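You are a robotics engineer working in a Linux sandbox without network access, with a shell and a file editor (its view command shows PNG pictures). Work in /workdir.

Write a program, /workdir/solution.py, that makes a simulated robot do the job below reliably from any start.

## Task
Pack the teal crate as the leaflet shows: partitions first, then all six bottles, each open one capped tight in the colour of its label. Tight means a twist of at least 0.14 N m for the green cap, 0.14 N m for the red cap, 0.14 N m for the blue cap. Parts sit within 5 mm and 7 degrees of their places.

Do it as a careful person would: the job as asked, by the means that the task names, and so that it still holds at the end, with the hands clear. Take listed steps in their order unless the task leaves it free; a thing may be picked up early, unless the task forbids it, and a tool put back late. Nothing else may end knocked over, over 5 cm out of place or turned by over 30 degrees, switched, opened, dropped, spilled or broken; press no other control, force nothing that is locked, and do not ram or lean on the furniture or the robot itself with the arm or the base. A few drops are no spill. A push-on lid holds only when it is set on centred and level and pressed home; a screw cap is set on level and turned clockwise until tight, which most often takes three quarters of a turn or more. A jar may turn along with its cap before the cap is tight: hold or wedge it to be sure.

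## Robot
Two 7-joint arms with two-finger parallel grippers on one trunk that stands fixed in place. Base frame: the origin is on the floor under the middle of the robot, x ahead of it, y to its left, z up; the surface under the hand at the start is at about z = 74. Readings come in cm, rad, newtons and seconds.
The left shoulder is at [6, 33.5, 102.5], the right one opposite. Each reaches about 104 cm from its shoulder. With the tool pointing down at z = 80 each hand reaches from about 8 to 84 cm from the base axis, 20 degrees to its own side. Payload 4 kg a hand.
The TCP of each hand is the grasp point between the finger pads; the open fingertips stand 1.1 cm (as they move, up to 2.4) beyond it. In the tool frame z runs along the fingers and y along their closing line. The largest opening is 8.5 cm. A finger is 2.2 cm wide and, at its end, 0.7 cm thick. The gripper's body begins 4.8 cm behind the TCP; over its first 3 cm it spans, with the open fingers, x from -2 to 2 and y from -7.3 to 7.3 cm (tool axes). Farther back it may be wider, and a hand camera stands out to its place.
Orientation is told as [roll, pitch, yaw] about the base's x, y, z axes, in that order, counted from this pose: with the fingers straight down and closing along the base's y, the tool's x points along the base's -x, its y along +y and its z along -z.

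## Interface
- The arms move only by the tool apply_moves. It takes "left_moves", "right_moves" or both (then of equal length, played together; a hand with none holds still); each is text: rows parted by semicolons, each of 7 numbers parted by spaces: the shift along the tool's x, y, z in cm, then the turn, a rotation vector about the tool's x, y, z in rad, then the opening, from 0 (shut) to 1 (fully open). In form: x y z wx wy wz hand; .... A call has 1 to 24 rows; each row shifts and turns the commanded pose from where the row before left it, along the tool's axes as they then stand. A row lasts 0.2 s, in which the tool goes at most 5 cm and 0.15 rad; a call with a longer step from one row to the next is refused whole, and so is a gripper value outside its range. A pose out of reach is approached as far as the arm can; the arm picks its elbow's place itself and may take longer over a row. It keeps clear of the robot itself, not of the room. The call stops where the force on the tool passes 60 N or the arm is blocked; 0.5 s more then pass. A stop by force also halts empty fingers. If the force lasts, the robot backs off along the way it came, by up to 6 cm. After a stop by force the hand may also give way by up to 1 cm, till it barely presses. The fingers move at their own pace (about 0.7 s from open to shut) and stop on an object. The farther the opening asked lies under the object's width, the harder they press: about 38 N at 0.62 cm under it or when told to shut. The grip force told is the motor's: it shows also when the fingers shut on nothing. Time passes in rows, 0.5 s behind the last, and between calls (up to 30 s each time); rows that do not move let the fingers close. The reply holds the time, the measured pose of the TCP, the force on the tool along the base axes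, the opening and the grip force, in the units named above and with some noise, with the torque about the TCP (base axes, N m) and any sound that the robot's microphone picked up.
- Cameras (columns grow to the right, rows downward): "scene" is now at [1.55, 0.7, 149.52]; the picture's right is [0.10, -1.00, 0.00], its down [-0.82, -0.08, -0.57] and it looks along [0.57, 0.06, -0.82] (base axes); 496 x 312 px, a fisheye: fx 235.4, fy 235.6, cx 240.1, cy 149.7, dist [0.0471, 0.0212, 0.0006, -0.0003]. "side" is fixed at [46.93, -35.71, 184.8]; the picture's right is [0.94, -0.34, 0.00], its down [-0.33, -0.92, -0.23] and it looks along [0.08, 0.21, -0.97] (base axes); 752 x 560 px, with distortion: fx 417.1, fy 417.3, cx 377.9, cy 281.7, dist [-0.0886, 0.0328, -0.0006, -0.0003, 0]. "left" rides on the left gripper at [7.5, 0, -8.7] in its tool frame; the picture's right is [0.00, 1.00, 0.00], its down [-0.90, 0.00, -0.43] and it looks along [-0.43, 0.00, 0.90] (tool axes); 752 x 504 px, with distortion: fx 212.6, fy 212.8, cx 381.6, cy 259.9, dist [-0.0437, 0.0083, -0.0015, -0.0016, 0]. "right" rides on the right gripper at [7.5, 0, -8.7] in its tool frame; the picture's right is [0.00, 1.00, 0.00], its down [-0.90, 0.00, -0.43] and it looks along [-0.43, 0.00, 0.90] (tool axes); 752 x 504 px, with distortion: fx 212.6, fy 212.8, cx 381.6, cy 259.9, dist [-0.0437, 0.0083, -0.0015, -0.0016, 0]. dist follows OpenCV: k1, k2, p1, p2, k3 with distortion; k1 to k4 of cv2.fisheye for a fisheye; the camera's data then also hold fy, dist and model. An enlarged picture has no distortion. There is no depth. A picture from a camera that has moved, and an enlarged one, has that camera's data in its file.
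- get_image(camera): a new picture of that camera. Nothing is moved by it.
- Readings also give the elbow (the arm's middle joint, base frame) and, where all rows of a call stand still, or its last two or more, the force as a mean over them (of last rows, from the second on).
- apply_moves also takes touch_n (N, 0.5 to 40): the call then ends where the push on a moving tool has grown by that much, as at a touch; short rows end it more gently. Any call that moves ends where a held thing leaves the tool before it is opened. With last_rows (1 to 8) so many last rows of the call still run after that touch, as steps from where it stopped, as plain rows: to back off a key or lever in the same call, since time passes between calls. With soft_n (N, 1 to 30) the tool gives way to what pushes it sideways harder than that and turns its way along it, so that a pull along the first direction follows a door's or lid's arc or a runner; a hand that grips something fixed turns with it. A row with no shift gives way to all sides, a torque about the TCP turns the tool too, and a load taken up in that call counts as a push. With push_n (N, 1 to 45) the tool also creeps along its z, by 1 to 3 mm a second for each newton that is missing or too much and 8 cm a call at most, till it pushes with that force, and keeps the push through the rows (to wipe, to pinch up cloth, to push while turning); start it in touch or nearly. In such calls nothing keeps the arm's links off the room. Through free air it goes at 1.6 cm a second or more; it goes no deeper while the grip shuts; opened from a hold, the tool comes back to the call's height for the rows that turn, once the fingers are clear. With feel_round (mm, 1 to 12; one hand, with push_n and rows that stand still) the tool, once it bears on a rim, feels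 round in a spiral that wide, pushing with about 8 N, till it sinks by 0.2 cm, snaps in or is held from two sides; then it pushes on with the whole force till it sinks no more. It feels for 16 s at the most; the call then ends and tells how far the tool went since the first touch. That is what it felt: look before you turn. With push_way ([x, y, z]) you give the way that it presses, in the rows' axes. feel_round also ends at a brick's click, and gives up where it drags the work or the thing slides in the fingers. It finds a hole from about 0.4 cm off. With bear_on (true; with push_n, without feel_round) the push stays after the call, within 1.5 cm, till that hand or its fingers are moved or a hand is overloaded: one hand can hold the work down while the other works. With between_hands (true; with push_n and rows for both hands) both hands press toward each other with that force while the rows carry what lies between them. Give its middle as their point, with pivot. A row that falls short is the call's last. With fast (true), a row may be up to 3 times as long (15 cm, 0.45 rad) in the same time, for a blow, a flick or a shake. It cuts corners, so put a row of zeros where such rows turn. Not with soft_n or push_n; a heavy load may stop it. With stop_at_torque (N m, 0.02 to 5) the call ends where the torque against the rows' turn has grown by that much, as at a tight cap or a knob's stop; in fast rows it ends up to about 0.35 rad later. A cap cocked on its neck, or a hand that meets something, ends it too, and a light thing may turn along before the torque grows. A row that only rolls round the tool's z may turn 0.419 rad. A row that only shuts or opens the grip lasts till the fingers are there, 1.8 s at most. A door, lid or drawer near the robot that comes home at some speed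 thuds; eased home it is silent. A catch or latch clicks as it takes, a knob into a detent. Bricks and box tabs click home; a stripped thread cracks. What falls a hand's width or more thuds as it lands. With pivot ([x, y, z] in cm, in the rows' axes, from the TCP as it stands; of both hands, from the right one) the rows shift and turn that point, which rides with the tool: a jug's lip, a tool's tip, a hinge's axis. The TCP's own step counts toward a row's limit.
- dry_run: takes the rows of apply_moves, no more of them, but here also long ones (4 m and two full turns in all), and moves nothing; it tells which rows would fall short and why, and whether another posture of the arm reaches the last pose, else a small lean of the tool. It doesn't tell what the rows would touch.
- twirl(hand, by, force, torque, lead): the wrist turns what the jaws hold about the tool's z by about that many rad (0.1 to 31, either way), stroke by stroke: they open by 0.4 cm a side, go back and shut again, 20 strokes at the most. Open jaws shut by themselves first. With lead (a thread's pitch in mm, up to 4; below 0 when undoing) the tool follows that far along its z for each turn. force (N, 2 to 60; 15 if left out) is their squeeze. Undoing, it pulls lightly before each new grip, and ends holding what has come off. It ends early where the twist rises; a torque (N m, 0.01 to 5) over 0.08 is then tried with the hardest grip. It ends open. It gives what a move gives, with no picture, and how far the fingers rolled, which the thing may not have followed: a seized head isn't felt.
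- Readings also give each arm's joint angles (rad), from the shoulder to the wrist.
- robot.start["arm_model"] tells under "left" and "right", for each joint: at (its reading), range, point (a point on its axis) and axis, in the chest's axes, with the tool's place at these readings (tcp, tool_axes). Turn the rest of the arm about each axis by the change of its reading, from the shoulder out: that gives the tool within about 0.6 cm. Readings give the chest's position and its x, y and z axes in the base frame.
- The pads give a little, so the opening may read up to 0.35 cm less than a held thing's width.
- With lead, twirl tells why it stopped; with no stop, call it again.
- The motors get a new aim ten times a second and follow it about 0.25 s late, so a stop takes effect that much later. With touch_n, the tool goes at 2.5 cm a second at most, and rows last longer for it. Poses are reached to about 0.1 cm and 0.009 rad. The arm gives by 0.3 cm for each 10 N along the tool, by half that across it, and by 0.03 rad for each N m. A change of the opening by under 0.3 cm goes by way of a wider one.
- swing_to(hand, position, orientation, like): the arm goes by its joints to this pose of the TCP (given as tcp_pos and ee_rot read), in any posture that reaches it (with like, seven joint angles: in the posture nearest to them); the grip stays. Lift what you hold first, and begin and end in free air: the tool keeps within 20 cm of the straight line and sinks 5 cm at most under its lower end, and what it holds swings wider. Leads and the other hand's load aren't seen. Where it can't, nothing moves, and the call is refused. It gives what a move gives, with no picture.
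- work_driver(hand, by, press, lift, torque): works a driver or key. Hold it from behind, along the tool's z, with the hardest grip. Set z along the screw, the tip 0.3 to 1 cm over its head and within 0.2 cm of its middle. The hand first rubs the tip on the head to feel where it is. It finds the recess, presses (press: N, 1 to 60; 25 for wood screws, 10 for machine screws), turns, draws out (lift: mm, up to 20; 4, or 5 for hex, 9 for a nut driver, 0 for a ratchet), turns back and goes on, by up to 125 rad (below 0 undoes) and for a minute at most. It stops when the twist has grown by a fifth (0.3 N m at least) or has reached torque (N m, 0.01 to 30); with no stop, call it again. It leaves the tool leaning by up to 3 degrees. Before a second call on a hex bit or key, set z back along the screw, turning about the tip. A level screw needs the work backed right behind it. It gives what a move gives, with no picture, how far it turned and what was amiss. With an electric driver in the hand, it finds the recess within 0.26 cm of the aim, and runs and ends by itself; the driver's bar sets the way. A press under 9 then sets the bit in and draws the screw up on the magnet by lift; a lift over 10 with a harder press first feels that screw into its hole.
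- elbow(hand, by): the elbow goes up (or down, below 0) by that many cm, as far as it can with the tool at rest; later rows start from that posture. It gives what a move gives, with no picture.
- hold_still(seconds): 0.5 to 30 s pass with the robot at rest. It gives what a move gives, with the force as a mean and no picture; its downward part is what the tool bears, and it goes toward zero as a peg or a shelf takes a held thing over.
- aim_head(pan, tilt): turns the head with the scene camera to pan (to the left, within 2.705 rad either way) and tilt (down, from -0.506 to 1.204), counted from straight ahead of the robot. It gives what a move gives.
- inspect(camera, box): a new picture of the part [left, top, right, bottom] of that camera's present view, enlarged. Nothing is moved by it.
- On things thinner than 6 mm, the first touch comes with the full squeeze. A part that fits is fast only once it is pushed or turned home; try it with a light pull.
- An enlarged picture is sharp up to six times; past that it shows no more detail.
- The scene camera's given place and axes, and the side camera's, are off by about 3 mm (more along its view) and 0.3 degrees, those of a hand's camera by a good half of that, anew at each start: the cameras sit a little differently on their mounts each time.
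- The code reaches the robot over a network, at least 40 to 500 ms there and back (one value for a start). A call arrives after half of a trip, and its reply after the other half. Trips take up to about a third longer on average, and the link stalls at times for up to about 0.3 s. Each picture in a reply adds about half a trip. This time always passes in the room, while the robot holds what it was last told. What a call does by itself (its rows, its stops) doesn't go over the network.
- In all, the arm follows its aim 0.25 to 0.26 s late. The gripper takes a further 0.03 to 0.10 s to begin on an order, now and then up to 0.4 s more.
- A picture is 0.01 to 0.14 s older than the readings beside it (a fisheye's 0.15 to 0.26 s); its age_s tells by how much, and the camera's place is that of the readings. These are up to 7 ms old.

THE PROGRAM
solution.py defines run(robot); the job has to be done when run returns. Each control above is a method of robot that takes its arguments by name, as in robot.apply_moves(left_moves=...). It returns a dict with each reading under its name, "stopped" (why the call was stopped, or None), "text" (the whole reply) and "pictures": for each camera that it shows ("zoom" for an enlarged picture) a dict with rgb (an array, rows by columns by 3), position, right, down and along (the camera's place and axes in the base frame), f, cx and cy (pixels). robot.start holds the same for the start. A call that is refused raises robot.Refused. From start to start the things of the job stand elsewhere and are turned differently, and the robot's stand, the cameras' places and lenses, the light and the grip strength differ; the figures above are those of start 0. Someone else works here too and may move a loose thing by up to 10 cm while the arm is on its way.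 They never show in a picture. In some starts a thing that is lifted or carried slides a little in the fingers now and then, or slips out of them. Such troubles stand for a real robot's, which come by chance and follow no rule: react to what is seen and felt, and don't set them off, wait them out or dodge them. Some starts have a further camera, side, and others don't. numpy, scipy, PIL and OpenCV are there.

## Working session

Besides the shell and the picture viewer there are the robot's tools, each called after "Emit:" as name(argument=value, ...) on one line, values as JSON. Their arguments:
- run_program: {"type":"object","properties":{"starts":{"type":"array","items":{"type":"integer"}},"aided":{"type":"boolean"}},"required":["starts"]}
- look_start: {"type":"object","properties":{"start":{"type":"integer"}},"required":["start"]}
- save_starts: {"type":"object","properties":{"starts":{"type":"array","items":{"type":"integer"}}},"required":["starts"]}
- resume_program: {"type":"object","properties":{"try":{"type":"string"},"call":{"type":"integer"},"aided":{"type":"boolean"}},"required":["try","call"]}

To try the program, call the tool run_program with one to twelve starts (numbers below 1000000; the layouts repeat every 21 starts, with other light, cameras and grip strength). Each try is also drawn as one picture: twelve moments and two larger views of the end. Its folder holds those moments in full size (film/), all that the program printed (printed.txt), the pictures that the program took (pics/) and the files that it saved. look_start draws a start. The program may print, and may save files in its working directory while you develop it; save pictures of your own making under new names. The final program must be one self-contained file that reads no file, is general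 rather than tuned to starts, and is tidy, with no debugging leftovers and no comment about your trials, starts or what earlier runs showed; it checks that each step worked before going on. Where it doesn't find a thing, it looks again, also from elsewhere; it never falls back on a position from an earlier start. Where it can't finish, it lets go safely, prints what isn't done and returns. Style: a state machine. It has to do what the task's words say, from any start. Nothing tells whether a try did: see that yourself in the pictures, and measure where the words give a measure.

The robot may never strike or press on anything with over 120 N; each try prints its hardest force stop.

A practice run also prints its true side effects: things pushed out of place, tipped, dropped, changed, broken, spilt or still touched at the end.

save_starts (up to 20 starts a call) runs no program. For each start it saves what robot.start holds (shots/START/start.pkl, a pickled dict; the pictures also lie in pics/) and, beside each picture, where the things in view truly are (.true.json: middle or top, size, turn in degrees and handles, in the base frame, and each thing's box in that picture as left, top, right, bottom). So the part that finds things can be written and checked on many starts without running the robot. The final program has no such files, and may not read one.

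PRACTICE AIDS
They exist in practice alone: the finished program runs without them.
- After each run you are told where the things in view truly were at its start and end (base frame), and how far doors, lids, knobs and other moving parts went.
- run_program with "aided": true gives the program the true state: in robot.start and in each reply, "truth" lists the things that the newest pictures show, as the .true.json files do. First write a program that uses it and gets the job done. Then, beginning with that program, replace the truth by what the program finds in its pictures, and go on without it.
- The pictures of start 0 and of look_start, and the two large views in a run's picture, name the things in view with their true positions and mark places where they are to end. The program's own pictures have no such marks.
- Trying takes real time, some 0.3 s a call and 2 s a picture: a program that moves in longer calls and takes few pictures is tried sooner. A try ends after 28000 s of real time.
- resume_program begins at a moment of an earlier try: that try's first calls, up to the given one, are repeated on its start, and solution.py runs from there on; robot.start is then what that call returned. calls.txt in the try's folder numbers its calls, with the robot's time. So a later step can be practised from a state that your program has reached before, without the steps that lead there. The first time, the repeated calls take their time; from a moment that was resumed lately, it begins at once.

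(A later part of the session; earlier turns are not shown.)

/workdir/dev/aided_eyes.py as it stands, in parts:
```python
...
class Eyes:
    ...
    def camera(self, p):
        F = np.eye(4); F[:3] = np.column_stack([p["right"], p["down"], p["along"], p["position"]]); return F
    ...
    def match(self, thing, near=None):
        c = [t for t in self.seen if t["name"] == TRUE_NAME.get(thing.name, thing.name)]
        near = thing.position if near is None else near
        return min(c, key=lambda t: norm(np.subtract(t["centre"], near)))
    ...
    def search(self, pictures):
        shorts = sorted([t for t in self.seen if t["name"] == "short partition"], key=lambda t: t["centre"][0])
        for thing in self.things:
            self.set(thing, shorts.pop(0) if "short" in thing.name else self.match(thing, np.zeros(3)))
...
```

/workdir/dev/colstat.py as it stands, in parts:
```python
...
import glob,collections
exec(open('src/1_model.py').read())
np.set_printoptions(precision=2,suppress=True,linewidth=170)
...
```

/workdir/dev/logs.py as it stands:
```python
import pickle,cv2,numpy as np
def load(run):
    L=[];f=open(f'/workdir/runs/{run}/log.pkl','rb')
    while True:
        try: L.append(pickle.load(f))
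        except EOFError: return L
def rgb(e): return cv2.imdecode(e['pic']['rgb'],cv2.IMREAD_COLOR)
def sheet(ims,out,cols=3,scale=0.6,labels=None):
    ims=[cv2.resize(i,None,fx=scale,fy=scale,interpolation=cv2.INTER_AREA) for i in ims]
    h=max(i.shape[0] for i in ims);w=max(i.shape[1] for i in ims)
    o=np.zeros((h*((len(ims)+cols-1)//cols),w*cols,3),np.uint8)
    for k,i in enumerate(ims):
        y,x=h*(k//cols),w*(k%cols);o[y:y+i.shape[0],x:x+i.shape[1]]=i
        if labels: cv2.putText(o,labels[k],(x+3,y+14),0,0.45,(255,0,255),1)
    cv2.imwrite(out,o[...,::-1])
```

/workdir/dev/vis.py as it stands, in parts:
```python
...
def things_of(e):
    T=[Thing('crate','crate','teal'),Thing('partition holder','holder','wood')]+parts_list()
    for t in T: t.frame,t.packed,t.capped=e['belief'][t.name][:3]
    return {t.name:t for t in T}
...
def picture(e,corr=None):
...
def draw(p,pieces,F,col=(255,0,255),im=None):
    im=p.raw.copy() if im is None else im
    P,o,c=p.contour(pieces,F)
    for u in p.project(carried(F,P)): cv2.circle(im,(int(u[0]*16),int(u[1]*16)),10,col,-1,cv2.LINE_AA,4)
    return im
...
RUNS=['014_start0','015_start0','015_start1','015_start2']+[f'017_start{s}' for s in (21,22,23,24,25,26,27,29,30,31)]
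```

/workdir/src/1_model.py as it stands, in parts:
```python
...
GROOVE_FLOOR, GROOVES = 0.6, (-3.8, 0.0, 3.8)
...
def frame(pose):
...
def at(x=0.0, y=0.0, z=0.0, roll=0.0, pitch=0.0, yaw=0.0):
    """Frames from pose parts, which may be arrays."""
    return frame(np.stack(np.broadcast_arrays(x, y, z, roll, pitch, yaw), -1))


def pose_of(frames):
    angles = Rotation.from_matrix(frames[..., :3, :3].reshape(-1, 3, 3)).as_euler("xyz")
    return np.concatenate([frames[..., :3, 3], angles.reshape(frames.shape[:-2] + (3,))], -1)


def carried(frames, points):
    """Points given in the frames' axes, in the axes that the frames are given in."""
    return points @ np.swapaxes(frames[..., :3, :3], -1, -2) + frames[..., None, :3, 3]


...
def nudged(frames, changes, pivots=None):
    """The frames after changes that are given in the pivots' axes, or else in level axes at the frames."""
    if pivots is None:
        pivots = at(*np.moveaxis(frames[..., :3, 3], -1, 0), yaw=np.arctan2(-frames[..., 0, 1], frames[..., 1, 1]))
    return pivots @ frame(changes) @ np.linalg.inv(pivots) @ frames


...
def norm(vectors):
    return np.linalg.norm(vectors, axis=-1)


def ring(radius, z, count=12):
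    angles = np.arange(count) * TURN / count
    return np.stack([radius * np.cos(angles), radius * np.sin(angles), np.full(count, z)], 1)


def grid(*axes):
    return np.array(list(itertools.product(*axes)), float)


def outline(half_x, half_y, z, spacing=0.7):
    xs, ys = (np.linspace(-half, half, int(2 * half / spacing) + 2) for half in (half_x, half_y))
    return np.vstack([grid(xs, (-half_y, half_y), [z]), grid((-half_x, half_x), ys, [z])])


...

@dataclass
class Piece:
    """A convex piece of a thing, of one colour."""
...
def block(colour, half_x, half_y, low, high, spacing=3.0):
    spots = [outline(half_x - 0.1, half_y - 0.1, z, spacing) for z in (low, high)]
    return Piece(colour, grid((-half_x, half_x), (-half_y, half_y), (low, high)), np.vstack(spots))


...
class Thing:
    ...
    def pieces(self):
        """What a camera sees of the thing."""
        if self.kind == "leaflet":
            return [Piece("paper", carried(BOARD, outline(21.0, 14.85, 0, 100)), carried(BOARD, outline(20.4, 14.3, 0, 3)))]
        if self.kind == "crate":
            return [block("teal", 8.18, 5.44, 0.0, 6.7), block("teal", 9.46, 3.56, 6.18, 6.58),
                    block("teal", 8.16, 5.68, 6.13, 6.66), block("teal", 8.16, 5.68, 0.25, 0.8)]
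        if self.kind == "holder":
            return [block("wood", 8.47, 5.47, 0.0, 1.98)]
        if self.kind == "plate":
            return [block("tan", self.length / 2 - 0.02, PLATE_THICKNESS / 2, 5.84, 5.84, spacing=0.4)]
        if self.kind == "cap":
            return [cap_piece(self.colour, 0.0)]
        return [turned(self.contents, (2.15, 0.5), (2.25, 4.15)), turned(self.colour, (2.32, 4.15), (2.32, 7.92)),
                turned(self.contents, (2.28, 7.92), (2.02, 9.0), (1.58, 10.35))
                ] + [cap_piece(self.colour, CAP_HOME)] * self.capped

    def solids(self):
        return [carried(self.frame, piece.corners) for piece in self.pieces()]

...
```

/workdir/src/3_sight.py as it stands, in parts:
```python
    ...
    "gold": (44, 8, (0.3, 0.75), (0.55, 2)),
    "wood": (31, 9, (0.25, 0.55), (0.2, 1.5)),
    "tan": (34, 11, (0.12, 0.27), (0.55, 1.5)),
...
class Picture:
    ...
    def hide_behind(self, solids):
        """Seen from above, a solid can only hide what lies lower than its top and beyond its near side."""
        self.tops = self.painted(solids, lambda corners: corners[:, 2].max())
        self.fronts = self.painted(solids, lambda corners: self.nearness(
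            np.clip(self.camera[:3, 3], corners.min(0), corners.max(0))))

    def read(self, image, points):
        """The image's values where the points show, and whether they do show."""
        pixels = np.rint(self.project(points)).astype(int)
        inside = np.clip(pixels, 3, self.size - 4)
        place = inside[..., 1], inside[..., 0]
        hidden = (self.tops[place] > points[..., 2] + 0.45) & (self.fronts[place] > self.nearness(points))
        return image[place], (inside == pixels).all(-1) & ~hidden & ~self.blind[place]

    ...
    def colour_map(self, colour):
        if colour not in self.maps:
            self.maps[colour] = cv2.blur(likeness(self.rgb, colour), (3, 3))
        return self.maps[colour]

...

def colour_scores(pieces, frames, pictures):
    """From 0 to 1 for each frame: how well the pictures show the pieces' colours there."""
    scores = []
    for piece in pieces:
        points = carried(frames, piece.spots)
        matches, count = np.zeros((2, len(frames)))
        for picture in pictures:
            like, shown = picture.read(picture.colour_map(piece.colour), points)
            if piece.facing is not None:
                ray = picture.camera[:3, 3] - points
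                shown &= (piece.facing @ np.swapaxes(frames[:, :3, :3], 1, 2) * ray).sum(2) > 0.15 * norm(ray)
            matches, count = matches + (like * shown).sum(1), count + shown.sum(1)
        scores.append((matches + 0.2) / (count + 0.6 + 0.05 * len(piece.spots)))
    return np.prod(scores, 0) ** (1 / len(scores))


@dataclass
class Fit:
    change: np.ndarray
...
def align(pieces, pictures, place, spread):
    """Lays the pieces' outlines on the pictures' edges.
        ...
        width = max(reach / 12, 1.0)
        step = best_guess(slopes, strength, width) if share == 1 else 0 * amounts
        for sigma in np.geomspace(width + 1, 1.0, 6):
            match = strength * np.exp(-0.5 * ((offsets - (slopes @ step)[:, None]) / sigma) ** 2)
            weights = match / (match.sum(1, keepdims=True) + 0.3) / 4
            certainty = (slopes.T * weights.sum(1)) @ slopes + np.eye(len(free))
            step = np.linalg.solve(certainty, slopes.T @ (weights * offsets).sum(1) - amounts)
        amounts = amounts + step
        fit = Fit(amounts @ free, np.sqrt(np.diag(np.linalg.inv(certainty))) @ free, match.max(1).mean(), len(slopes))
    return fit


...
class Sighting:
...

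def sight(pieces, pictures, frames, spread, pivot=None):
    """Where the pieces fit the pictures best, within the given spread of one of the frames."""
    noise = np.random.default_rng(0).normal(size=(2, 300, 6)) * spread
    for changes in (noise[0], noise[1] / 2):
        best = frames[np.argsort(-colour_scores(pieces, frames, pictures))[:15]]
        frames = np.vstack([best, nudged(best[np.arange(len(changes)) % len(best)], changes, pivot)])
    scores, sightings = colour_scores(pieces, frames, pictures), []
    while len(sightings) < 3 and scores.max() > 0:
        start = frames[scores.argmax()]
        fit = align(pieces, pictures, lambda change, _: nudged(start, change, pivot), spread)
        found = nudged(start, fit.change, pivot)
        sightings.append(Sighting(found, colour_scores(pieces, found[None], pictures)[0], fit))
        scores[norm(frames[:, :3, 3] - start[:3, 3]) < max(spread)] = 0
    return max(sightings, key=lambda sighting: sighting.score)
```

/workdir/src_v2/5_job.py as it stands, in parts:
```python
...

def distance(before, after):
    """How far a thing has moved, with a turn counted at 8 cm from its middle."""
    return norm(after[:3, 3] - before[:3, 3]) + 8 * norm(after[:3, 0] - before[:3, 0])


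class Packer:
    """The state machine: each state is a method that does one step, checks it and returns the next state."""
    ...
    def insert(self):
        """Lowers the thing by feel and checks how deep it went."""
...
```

```bash
cd /workdir && ls runs/015_start1/pics | wc -l; ls runs/015_start1/pics | head -20; wc -l runs/015_start1/calls.txt; cut -c1-150 runs/015_start1/calls.txt | sed -n '1,12p;40,110p'; grep PLACED runs/015_start1/printed.txt; cat runs/017_start21/printed.txt | head -5 | cut -c1-900
```

```text
232
000_left.json
000_left.png
000_right.json
000_right.png
000_scene.json
000_scene.png
000_side.json
000_side.png
002_zoom.json
002_zoom.png
005_zoom.json
005_zoom.png
009_zoom.json
009_zoom.png
012_zoom.json
012_zoom.png
016_zoom.json
016_zoom.png
018_zoom.json
018_zoom.png
595 runs/015_start1/calls.txt
1 3.0 s swing_to
2 3.2 s inspect
3 19.7 s swing_to
4 19.9 s inspect
5 23.1 s swing_to
6 25.7 s swing_to
7 26.0 s inspect
8 42.3 s swing_to
9 42.6 s inspect
10 45.8 s swing_to
11 58.2 s swing_to
12 58.5 s inspect
40 135.0 s apply_moves
41 135.3 s inspect
42 138.7 s apply_moves
43 138.9 s inspect
44 141.0 s apply_moves
45 141.3 s inspect
46 141.7 s inspect
47 142.2 s inspect
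48 143.3 s apply_moves
49 144.6 s hold_still
50 145.6 s apply_moves
51 146.8 s hold_still
52 151.2 s apply_moves
53 155.9 s apply_moves
54 157.1 s apply_moves
55 159.6 s apply_moves
56 161.2 s apply_moves
57 161.4 s inspect
58 168.6 s swing_to
59 170.1 s apply_moves
60 170.4 s inspect
61 172.3 s apply_moves
62 172.6 s inspect
63 173.9 s apply_moves
64 177.2 s apply_moves
65 178.2 s apply_moves
66 179.5 s hold_still
67 180.9 s apply_moves
68 181.1 s inspect
69 184.9 s apply_moves
70 185.1 s inspect
71 188.2 s apply_moves
72 188.5 s inspect
73 190.6 s apply_moves
74 190.9 s inspect
75 191.3 s inspect
76 191.7 s inspect
77 192.8 s apply_moves
78 194.0 s hold_still
79 195.0 s apply_moves
80 196.3 s hold_still
81 200.6 s apply_moves
82 205.6 s apply_moves
83 206.7 s apply_moves
84 209.5 s apply_moves
85 211.1 s apply_moves
86 211.3 s inspect
87 214.4 s swing_to
88 216.2 s apply_moves
89 216.4 s inspect
90 218.3 s apply_moves
91 218.5 s inspect
92 219.6 s apply_moves
93 223.0 s apply_moves
94 224.0 s apply_moves
95 225.2 s hold_still
96 226.6 s apply_moves
97 226.9 s inspect
98 230.6 s apply_moves
99 230.8 s inspect
100 233.9 s apply_moves
101 234.2 s inspect
102 236.3 s apply_moves
103 236.6 s inspect
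104 237.0 s inspect
105 237.4 s inspect
106 238.5 s apply_moves
107 239.7 s hold_still
108 240.7 s apply_moves
109 241.9 s hold_still
110 246.4 s apply_moves
PLACED long partition left [ 0.  -0.   3.5] tilt 0 t 161.2 real 167
PLACED first short partition left [-2.73 -0.02  3.5 ] tilt 0 t 211.1 real 227
PLACED second short partition left [2.63 0.03 3.5 ] tilt 0 t 256.5 real 292
PLACED ketchup bottle left [-5.48  2.69  7.7 ] tilt 0 t 314.2 real 358
PLACED fish sauce bottle left [-0.03  2.63  7.7 ] tilt 0 t 374.9 real 432
PLACED chilli sauce bottle left [5.33 2.68 7.7 ] tilt 0 t 427.1 real 503
PLACED vinegar bottle left [-5.41 -2.57  7.5 ] tilt 0 t 487.5 real 582
PLACED soy sauce bottle right [ 0.05 -2.53  7.5 ] tilt 0 t 543.5 real 656
PLACED cooking oil bottle right [ 5.37 -2.77  7.5 ] tilt 0 t 595.7 real 728
PLACED green cap right [-5.1  -2.51 14.  ] tilt 0 t 698.8 real 891
PLACED red cap right [-0.14 -2.4  14.  ] tilt 0 t 805.7 real 1069
PLACED blue cap right [ 5.62 -2.41 14.  ] tilt 0 t 915.0 real 1234
PLACED crate left [0.  0.  3.4] tilt 0 t 1167.9 real 1620
['stopped', 'text', 'time_s', 'left_tcp_pos', 'left_ee_rot', 'left_ft_force', 'left_torque', 'left_grip_width', 'left_gripper_force', 'left_joint angles', 'left_elbow', 'right_tcp_pos', 'right_ee_rot', 'right_ft_force', 'right_torque', 'right_grip_width', 'right_gripper_force', 'right_joint angles', 'right_elbow', 'chest position', 'chest axes', 'head pan, tilt', 'truth', 'pictures'] []
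{'position': array([  1.96,  -0.01, 149.99]), 'right': array([-0., -1.,  0.]), 'down': array([-0.78,  0.  , -0.62]), 'along': array([ 0.62, -0.  , -0.78]), 'f': 235.4, 'cx': 240.1, 'cy': 149.7, 'fy': 235.6, 'dist': array([ 0.05,  0.02,  0.  , -0.  ]), 'model': 'fisheye', 'age_s': 0.193}
(496, 496, 3) 296.7
(496, 496, 3) 529.5
(496, 496, 3) 547.9
```

```bash
cd /workdir && python - <<'E'
s=open('src/3_sight.py').read()
a=s.index('def sight(pieces')
s=s[:a]+'''def sight(pieces, pictures, start, spread, pivot=None):
    """Where the pieces fit the pictures best, within the given spread of the frame."""
    fit = align(pieces, pictures, lambda change, _: nudged(start, change, pivot), spread)
    found = nudged(start, fit.change, pivot)
    return Sighting(found, colour_scores(pieces, found[None], pictures)[0], fit)


def seek(pieces, pictures, frames, spread):
    """Picks the most likely of many frames by colour, and the best of those by the outline."""
    noise = np.random.default_rng(0).normal(size=(80, 6)) * spread
    scores, sightings = colour_scores(pieces, frames, pictures), []
    enough = 0.7 * scores.max()
    while len(sightings) < 4 and scores.max() >= enough:
        start = frames[scores.argmax()]
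        scores[distance(frames, start) < 6 * max(spread)] = -1
        for share in (1.0, 0.5):
            near = nudged(start, share * noise)
            start = near[colour_scores(pieces, near, pictures).argmax()]
        sightings.append(sight(pieces, pictures, start, spread))
    return max(sightings, key=lambda sighting: sighting.score)
'''
s=s.replace('''np.sqrt(np.diag(np.linalg.inv(certainty))) @ free, match.max(1).mean(), len(slopes))''','''np.sqrt(np.diag(np.linalg.inv(certainty))) @ free,
                  match.max(1).sum() / (len(slopes) + 8), len(slopes))''')
open('src/3_sight.py','w').write(s)
s=open('src/1_model.py').read()
s=s.replace('''def ring(radius''','''def distance(before, after):
    """How far a thing has moved, with a turn counted at 8 cm from its middle."""
    return norm(after[..., :3, 3] - before[..., :3, 3]) + 8 * norm(after[..., :3, 0] - before[..., :3, 0])


def ring(radius''')
open('src/1_model.py','w').write(s)
E
cat > dev/v9.py <<'E'
from vis import *
CAL=pickle.load(open('tmp/cal.pkl','rb'))
rng=np.random.default_rng(0);ims=[];labs=[]
for r in RUNS[4:]:
    L=logs.load(r)
    for e in L:
        if e['tag']!='close' or 'holder' not in e['name']: continue
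        T=things_of(e);h=T['partition holder'];p=picture(e,CAL[r]);F=h.frame
        others=[s for t in T.values() if t is not h and t.kind!='plate' for s in t.solids()];p.hide_behind(others)
        c=F[:2,3]+rng.normal(0,1.5,2);g=grid(np.arange(-6,6.1,1.5),np.arange(-6,6.1,1.5),np.arange(0,np.pi,np.pi/16)+rng.uniform(0,.2))
        t=time.time();a=seek(h.pieces(),[p],at(c[0]+g[:,0],c[1]+g[:,1],74,yaw=g[:,2]),np.array([.5,.5,0,0,0,.05]))
        H=a.frame if a.frame[:3,0]@F[:3,0]>0 else a.frame@at(yaw=np.pi);d=pose_of(np.linalg.inv(F)@H);out=f'{r} holder {d[:2]} {np.degrees(d[5]):.1f} {a.colour:.2f} {a.fit.quality:.2f} t{time.time()-t:.1f} '
        im=draw(p,h.pieces(),H);free=list(GROOVES)
        for pl in [t for t in T.values() if t.kind=='plate']:
            room=8.5-pl.length/2;S=[seek(pl.pieces(),[p],H@at(np.arange(-room,room+.01,.2),y,GROOVE_FLOOR),np.array([.3,.1,0,0,0,.005])) for y in free]
            k=int(np.argmax([s.score for s in S]));free.pop(k);s=S[k]
            d=min((pose_of(np.linalg.inv(t.frame)@s.frame) for t in T.values() if t.kind=='plate' and t.length==pl.length),key=lambda d:norm(d[:2]))
            out+=f'| {d[:2]} {np.array([x.score for x in S])}';im=draw(p,pl.pieces(),s.frame,(0,255,0),im)
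        print(out);ims.append(im);labs.append(r)
logs.sheet(ims[:12],'tmp/a.png',4,.55,labs)
E
python dev/v9.py
```

```text
017_start21 holder [-0.11 -2.13] 0.1 0.57 0.52 t0.2 | [ 0.01 -1.72] [0.   0.01 0.01]| [0.56 1.5 ] [0.   0.01]| [ 4.2  -2.08] [0.]
017_start22 holder [ 0.08 -0.  ] 0.0 0.64 0.74 t0.2 | [0.09 0.05] [0.28 0.25 0.51]| [ 0.01 -0.  ] [0.62 0.61]| [0.04 0.05] [0.61]
017_start22 holder [0.07 0.04] 0.1 0.72 0.64 t0.2 | [ 0.1 -0. ] [0.36 0.32 0.64]| [ 0.01 -0.07] [0.7  0.69]| [ 0.05 -0.01] [0.69]
017_start23 holder [-0.08 -0.13] -0.1 0.78 0.79 t0.1 | [-0.02 -0.13] [0.26 0.32 0.47]| [-0.02 -0.1 ] [0.57 0.63]| [-0.01 -0.13] [0.57]
017_start24 holder [ 0.79 -4.88] -89.7 0.55 0.25 t0.1 | [ 4.7 -7.4] [0.01 0.02 0.03]| [-0.94  2.76] [0.02 0.02]| [-1.2  -0.99] [0.02]
017_start25 holder [ 2.98 -5.15] 89.9 0.54 0.30 t0.2 | [-1.16 -7.66] [0.01 0.02 0.03]| [ 1.17 -1.19] [0.02 0.03]| [ 4.71 -1.2 ] [0.02]
017_start26 holder [0.02 0.04] -0.4 0.68 0.63 t0.2 | [0.05 0.08] [0.31 0.22 0.47]| [0.03 0.09] [0.72 0.55]| [0.03 0.03] [0.55]
017_start26 holder [ 0.   -0.42] -0.4 0.72 0.45 t0.2 | [-1.34  0.01] [0.25 0.33 0.49]| [0.02 0.01] [0.67 0.18]| [-2.04  3.84] [0.18]
017_start27 holder [3.32 4.32] 87.2 0.41 0.12 t0.2 | [-0.87  0.05] [0.01 0.01 0.02]| [1.23 4.71] [0.01 0.01]| [5.05 4.71] [0.01]
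017_start27 holder [-0.02  0.13] -0.1 0.65 0.69 t0.1 | [-0.87  0.08] [0.24 0.3  0.69]| [0.01 0.04] [0.5  0.59]| [0.07 0.06] [0.5]
017_start29 holder [-0.03  0.02] 0.1 0.50 0.45 t0.1 | [-0.06  0.04] [0.18 0.18 0.45]| [-0.03  0.07] [0.43 0.43]| [-0.03  0.07] [0.43]
017_start30 holder [ 5.25 -0.04] -0.3 0.75 0.37 t0.1 | [ 4.85 -3.87] [0.19 0.45 0.34]| [0.81 3.78] [0.34 0.55]| [ 2.92 -0.02] [0.34]
017_start30 holder [-4.18 -0.02] -0.3 0.72 0.39 t0.1 | [-4.66 -7.64] [0.33 0.27 0.27]| [-2.18 -0.04] [0.55 0.5 ]| [-4.64  3.79] [0.5]
017_start31 holder [ 5.44 -0.06] 0.0 0.72 0.42 t0.1 | [ 4.68 -3.86] [0.15 0.39 0.31]| [0.64 3.72] [0.33 0.56]| [ 3.01 -0.11] [0.33]
017_start31 holder [-8.2  -0.12] 0.2 0.63 0.34 t0.1 | [-7.05 -7.67] [0.27 0.06 0.16]| [-6.77  3.7 ] [0.09 0.28]| [-2.74  3.65] [0.09]
```

View /workdir/tmp/a.png

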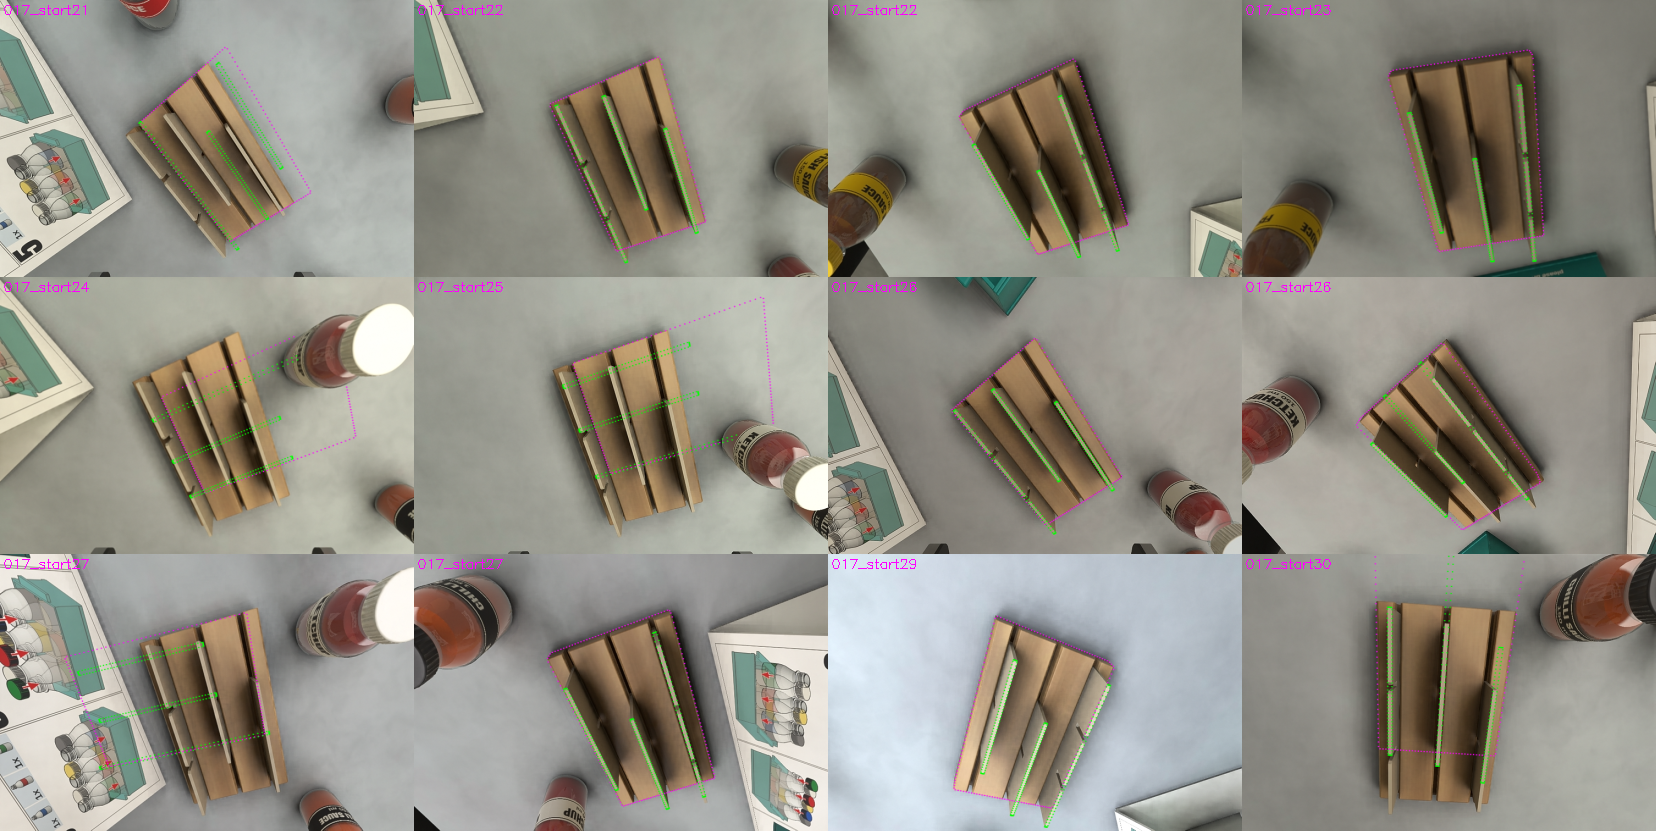

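```bash
cd /workdir && python - <<'E'
s=open('src/3_sight.py').read()
a=s.index('def colour_scores');b=s.index('@dataclass\nclass Fit')
s=s[:a]+'''def colour_scores(pieces, frames, pictures):
    """From 0 to 1 for each frame: how well the pictures show the pieces' colours there. What is hidden counts 0.25."""
    scores = []
    for piece in pieces:
        points = carried(frames, piece.spots)
        matches, count, faced = np.zeros((3,) + points.shape[:2])
        for picture in pictures:
            like, shown = picture.read(picture.colour_map(piece.colour), points)
            facing = True
            if piece.facing is not None:
                ray = picture.camera[:3, 3] - points
                facing = (piece.facing @ np.swapaxes(frames[:, :3, :3], 1, 2) * ray).sum(2) > 0.15 * norm(ray)
            matches, count, faced = matches + like * shown * facing, count + shown * facing, np.maximum(faced, facing)
        scores.append((((matches + 0.025) / (count + 0.1) * faced).sum(1) + 0.25) / (faced.sum(1) + 1))
    return np.prod(scores, 0) ** (1 / len(scores))


'''+s[b:]
s=s.replace('''"wood": (31, 9, (0.25, 0.55), (0.2, 1.5)),''','''"wood": (32, 10, (0.2, 0.55), (0.15, 1.5)),''')
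open('src/3_sight.py','w').write(s)
s=open('src/1_model.py').read()
s=s.replace('''            return [block("wood", 8.47, 5.47, 0.0, 1.98)]''','''            return [Piece("wood", grid((-8.47, 8.47), (-5.47, 5.47), (0.0, 1.98)),
                          grid(np.linspace(-8.1, 8.1, 10), (-5.1, -2.7, -1.1, 1.1, 2.7, 5.1), [2.0]))]''')
open('src/1_model.py','w').write(s)
E
python dev/v9.py; python - <<'E'
import sys;sys.path.insert(0,'/workdir/dev')
import logs
L=logs.load('015_start1');ims=[];labs=[]
for i,e in enumerate(L):
    if e['name'] in('long partition','first short partition') or (e['name']=='crate' and i<26 and e['tag']=='locate'): ims.append(logs.rgb(e));labs.append(f"{i} {e['tag']} {e['name']}")
logs.sheet(ims[:16],'/workdir/tmp/b.png',4,.6,labs)
E
```

```text
017_start21 holder [-0.11 -0.08] 0.1 0.88 0.72 t0.1 | [-0.03  0.01] [0.34 0.23 0.45]| [-0.09 -0.04] [0.73 0.53]| [-0.12  0.03] [0.53]
017_start22 holder [ 0.08 -0.  ] 0.0 0.89 0.75 t0.1 | [0.09 0.05] [0.28 0.25 0.49]| [ 0.01 -0.  ] [0.61 0.58]| [0.04 0.05] [0.58]
017_start22 holder [0.07 0.03] 0.0 0.87 0.68 t0.1 | [ 0.09 -0.  ] [0.29 0.31 0.62]| [ 0.02 -0.07] [0.68 0.67]| [ 0.05 -0.01] [0.67]
017_start23 holder [-0.08 -0.13] -0.1 0.92 0.83 t0.1 | [-0.02 -0.13] [0.25 0.32 0.46]| [-0.02 -0.1 ] [0.55 0.61]| [-0.01 -0.13] [0.55]
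017_start24 holder [-0.01  0.13] 0.4 0.81 0.69 t0.1 | [-0.01  0.19] [0.25 0.25 0.47]| [-0.03  0.1 ] [0.61 0.57]| [-0.02  0.11] [0.57]
017_start25 holder [-0.02 -0.11] -0.2 0.91 0.76 t0.1 | [-0.05 -0.04] [0.27 0.24 0.5 ]| [-0.02 -0.06] [0.57 0.58]| [-0.02 -0.1 ] [0.57]
017_start26 holder [0.02 0.03] -0.5 0.83 0.65 t0.1 | [0.05 0.08] [0.3  0.22 0.46]| [0.03 0.09] [0.7  0.53]| [0.03 0.03] [0.53]
017_start26 holder [0.   0.02] -0.5 0.84 0.61 t0.1 | [0.07 0.  ] [0.28 0.31 0.54]| [ 0.03 -0.05] [0.67 0.73]| [0.   0.01] [0.67]
017_start27 holder [0.04 0.06] -0.1 0.92 0.80 t0.1 | [-0.01  0.07] [0.3  0.27 0.48]| [0.05 0.09] [0.65 0.59]| [0.02 0.03] [0.59]
017_start27 holder [-0.02  0.13] -0.0 0.84 0.79 t0.1 | [-0.01  0.08] [0.24 0.3  0.7 ]| [0.01 0.04] [0.49 0.58]| [0.07 0.06] [0.49]
017_start29 holder [-0.04  0.03] 0.1 0.84 0.58 t0.1 | [-0.07  0.04] [0.18 0.18 0.43]| [-0.02  0.07] [0.45 0.42]| [-0.03  0.07] [0.42]
017_start30 holder [ 0.15 -0.01] -0.3 0.92 0.76 t0.1 | [ 0.15 -0.04] [0.32 0.33 0.5 ]| [ 0.11 -0.02] [0.66 0.8 ]| [ 0.17 -0.01] [0.66]
017_start30 holder [ 0.04 -0.04] -0.3 0.92 0.77 t0.1 | [-0.13 -0.06] [0.25 0.38 0.43]| [ 0.04 -0.04] [0.57 0.7 ]| [ 0.07 -0.02] [0.57]
017_start31 holder [ 0.01 -0.07] 0.1 0.92 0.81 t0.1 | [-0.02 -0.04] [0.33 0.33 0.51]| [-0.04 -0.09] [0.61 0.76]| [-0.04 -0.1 ] [0.61]
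017_start31 holder [-0.04 -0.1 ] 0.1 0.91 0.79 t0.1 | [-0.02 -0.05] [0.29 0.2  0.44]| [-0.03 -0.1 ] [0.69 0.52]| [-0.05 -0.1 ] [0.52]
```

View /workdir/tmp/b.png

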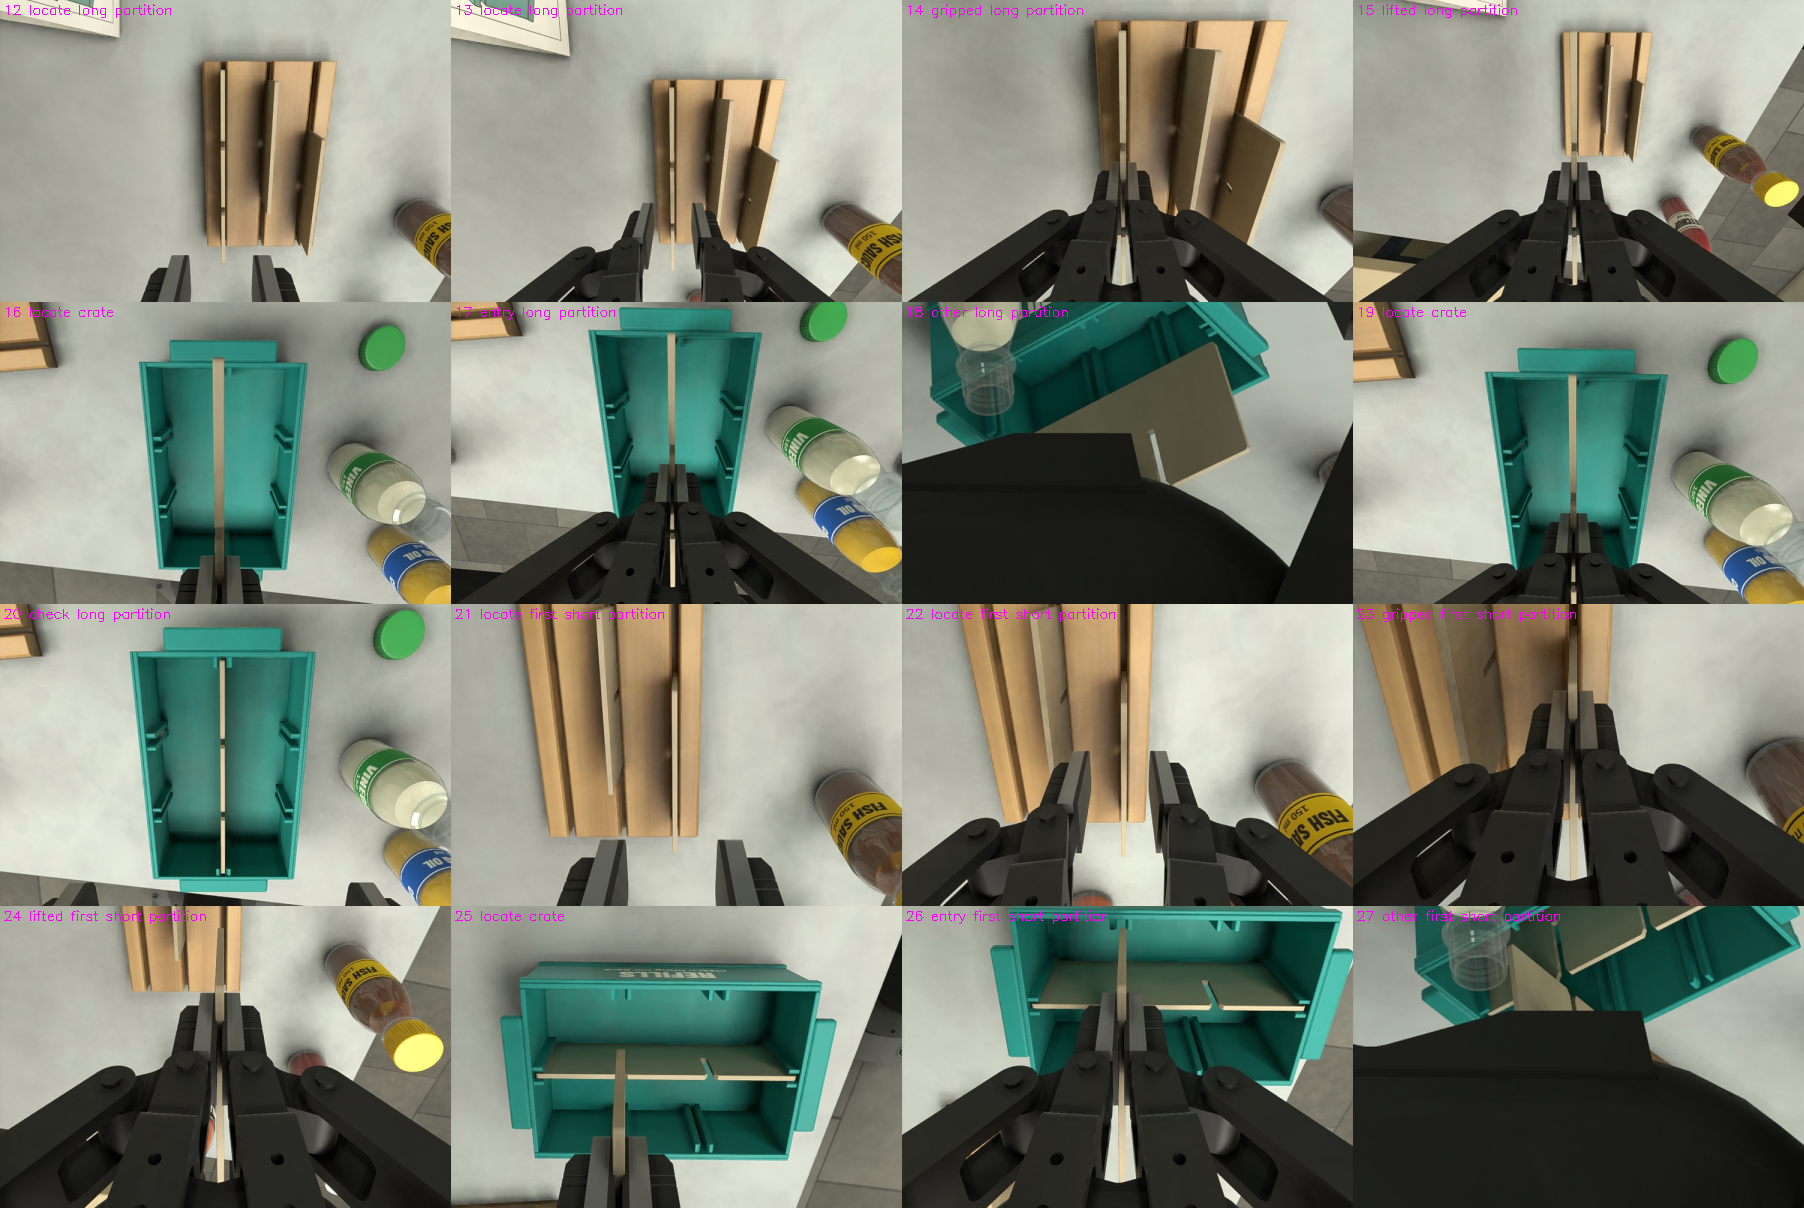

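```bash
cd /workdir && grep -h "in hand" runs/01[45]_start*/printed.txt | python -c "
import sys,re
for l in sys.stdin:
    v=[float(x) for x in re.search(r'\[(.*?)\]',l).group(1).split()]
    if max(map(abs,v))>0.16: print(l.strip())
"
cat > dev/v10.py <<'E'
from vis import *
CAL=pickle.load(open('tmp/cal.pkl','rb'))
rng=np.random.default_rng(0);ims=[];labs=[];R=collections.defaultdict(list)
for r in RUNS[:4]:
    L=logs.load(r)
    for i,e in enumerate(L):
        if e['tag'] not in('lifted','entry'): continue
        T=things_of(e);th=T[e['name']];p=picture(e,CAL[r]);H=frame(e['hand']);F=H@np.linalg.inv(e['hold'])
        if e['width']<.1: continue
        p.hide_behind([s for t in T.values() if t is not th and not(t.kind=='cap' and t.packed) for s in t.solids()])
        for name,d in (('none',np.zeros(6)),('z',np.array([0,0,.45,0,0,0])),('x',np.array([.3,0,0,0,0,0])),('pitch',np.array([0,0,0,0,.05,0]))):
            piv=H@at(z=-1.4);G=nudged(F,d,piv);s=sight(th.pieces(),[p],G,np.array([.15,.03,.3,0,.03,0]),piv)
            err=pose_of(np.linalg.inv(F)@s.frame);R[(th.kind if th.kind!='plate' else th.name[-15:],e['tag'],name)].append([*err[:3],np.degrees(err[4]),s.colour,s.fit.quality])
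            if name=='none' and r=='015_start1' and e['tag']=='entry': ims.append(draw(p,th.pieces(),s.frame));labs.append(th.name)
for k in sorted(R):
    v=np.array(R[k]);print(str(k).ljust(44),len(v),'mean',v[:,:4].mean(0),'sd',v[:,:4].std(0),'min',v[:,4:].min(0))
logs.sheet(ims[:12],'tmp/a.png',4,.6,labs)
E
python dev/v10.py
```

```text
in hand lifted ketchup bottle [-0.01  0.05 -0.17] tilt 0 expected 0.1 w 3.12 t 286.2
in hand entry long partition [-0.17  0.01 -0.03] tilt 0 expected 0.1 w 0.27 t 141.0
in hand entry chilli sauce bottle [ 0.15  0.03 -0.44] tilt 1 expected 0.2 w 3.12 t 402.0
in hand entry long partition [-0.17 -0.03  0.05] tilt 0 expected 0.1 w 0.29 t 133.7
in hand entry ketchup bottle [-0.17 -0.04  0.01] tilt 0 expected 0.2 w 3.11 t 299.1
('bottle', 'entry', 'none')                  13 mean [ 0.19  0.05 -0.04 -0.87] sd [0.13 0.04 0.18 1.24] min [0.26 0.28]
('bottle', 'entry', 'pitch')                 13 mean [ 0.13  0.05 -0.09 -0.15] sd [0.11 0.04 0.16 0.9 ] min [0.26 0.28]
('bottle', 'entry', 'x')                     13 mean [ 0.14  0.05 -0.15  0.11] sd [0.08 0.04 0.17 0.79] min [0.26 0.28]
('bottle', 'entry', 'z')                     13 mean [ 0.21  0.05  0.02 -1.3 ] sd [0.12 0.03 0.23 1.22] min [0.27 0.29]
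('bottle', 'lifted', 'none')                 15 mean [ 0.17  0.04 -0.08 -0.67] sd [0.13 0.05 0.11 1.03] min [0.23 0.23]
('bottle', 'lifted', 'pitch')                15 mean [ 0.15  0.04 -0.09 -0.5 ] sd [0.12 0.05 0.12 1.08] min [0.23 0.23]
('bottle', 'lifted', 'x')                    15 mean [ 0.14  0.04 -0.15 -0.04] sd [0.07 0.05 0.13 0.81] min [0.24 0.22]
('bottle', 'lifted', 'z')                    15 mean [ 0.18  0.04 -0.05 -0.83] sd [0.1  0.05 0.1  0.93] min [0.24 0.23]
('cap', 'entry', 'none')                     5 mean [-0.09  0.    0.12 -0.48] sd [0.06 0.03 0.02 0.17] min [0.86 0.74]
('cap', 'entry', 'pitch')                    5 mean [-0.11  0.    0.13  0.53] sd [0.06 0.03 0.02 0.1 ] min [0.86 0.73]
('cap', 'entry', 'x')                        5 mean [-0.09  0.    0.11 -0.38] sd [0.06 0.03 0.02 0.13] min [0.86 0.73]
('cap', 'entry', 'z')                        5 mean [-0.09  0.    0.12 -0.4 ] sd [0.06 0.03 0.02 0.2 ] min [0.86 0.73]
('cap', 'lifted', 'none')                    5 mean [-0.06 -0.01  0.1  -0.57] sd [0.06 0.06 0.05 0.34] min [0.84 0.79]
('cap', 'lifted', 'pitch')                   5 mean [-0.08 -0.01  0.12  0.44] sd [0.06 0.07 0.04 0.07] min [0.84 0.78]
('cap', 'lifted', 'x')                       5 mean [-0.06 -0.01  0.1  -0.47] sd [0.06 0.07 0.05 0.3 ] min [0.84 0.79]
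('cap', 'lifted', 'z')                       5 mean [-0.06 -0.01  0.1  -0.51] sd [0.06 0.07 0.05 0.33] min [0.84 0.79]
('long partition', 'entry', 'none')          4 mean [ 0.02 -0.01  0.   -0.06] sd [0.05 0.08 0.06 0.24] min [0.45 0.4 ]
('long partition', 'entry', 'pitch')         4 mean [-0.22 -0.   -0.04  2.44] sd [0.06 0.09 0.06 0.51] min [0.45 0.37]
('long partition', 'entry', 'x')             4 mean [ 0.3  -0.01  0.01 -0.23] sd [0.03 0.08 0.08 0.24] min [0.44 0.38]
('long partition', 'entry', 'z')             4 mean [ 0.   -0.    0.37 -0.31] sd [0.04 0.09 0.06 0.23] min [0.45 0.41]
('long partition', 'lifted', 'none')         4 mean [ 0.03  0.01 -0.04 -0.12] sd [0.08 0.07 0.03 0.25] min [0.46 0.5 ]
('long partition', 'lifted', 'pitch')        4 mean [-0.22  0.01 -0.06  2.59] sd [0.07 0.07 0.03 0.34] min [0.46 0.49]
('long partition', 'lifted', 'x')            4 mean [ 0.23  0.01 -0.01 -0.31] sd [0.08 0.07 0.05 0.1 ] min [0.44 0.44]
('long partition', 'lifted', 'z')            4 mean [ 0.03  0.02  0.36 -0.17] sd [0.08 0.07 0.06 0.44] min [0.44 0.49]
('short partition', 'entry', 'none')         8 mean [-0.01  0.02 -0.    0.04] sd [0.02 0.03 0.08 0.22] min [0.33 0.03]
('short partition', 'entry', 'pitch')        8 mean [-0.26  0.02 -0.13  2.69] sd [0.04 0.03 0.16 0.25] min [0.29 0.02]
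('short partition', 'entry', 'x')            8 mean [ 0.26  0.01 -0.02 -0.08] sd [0.07 0.03 0.06 0.13] min [0.33 0.  ]
('short partition', 'entry', 'z')            8 mean [-0.    0.01  0.37 -0.41] sd [0.08 0.03 0.08 0.29] min [0.33 0.01]
('short partition', 'lifted', 'none')        8 mean [ 0.02 -0.01 -0.03 -0.14] sd [0.05 0.02 0.03 0.18] min [0.39 0.03]
('short partition', 'lifted', 'pitch')       8 mean [-0.2  -0.01 -0.06  2.58] sd [0.07 0.02 0.12 0.56] min [0.39 0.01]
('short partition', 'lifted', 'x')           8 mean [ 0.25 -0.01 -0.05 -0.23] sd [0.07 0.02 0.04 0.21] min [0.38 0.  ]
('short partition', 'lifted', 'z')           8 mean [ 0.   -0.01  0.31 -0.06] sd [0.05 0.02 0.18 0.19] min [0.35 0.  ]
```

View /workdir/tmp/a.png

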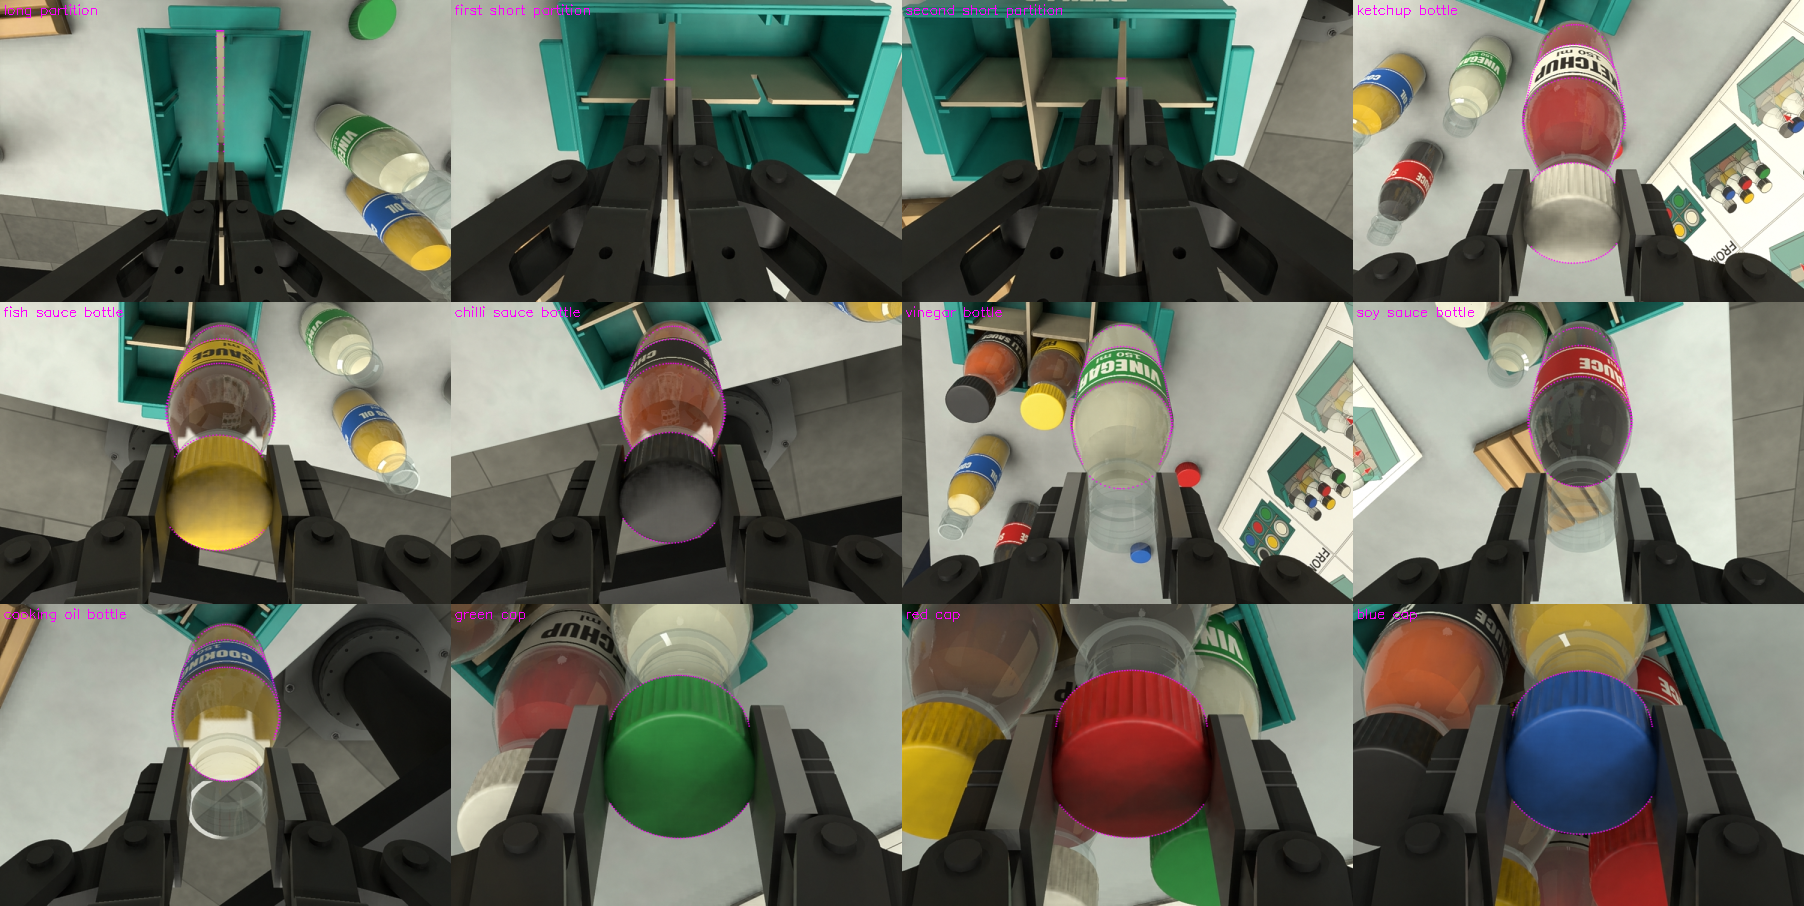

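```bash
cd /workdir && python - <<'E'
import sys;sys.path.insert(0,'/workdir/dev')
import logs
ims=[];labs=[]
for r in('015_start1','015_start2','014_start0'):
  L=logs.load(r)
  for i,e in enumerate(L):
    if e['tag']=='locate' and 'bottle' in e['name'] and e['belief'][e['name']][1]: ims.append(logs.rgb(e));labs.append(f"{r} {i} {e['tag']} {e['name']}")
print(len(ims))
logs.sheet(ims[:12],'/workdir/tmp/b.png',4,.6,labs)
E
```

```text
11
```

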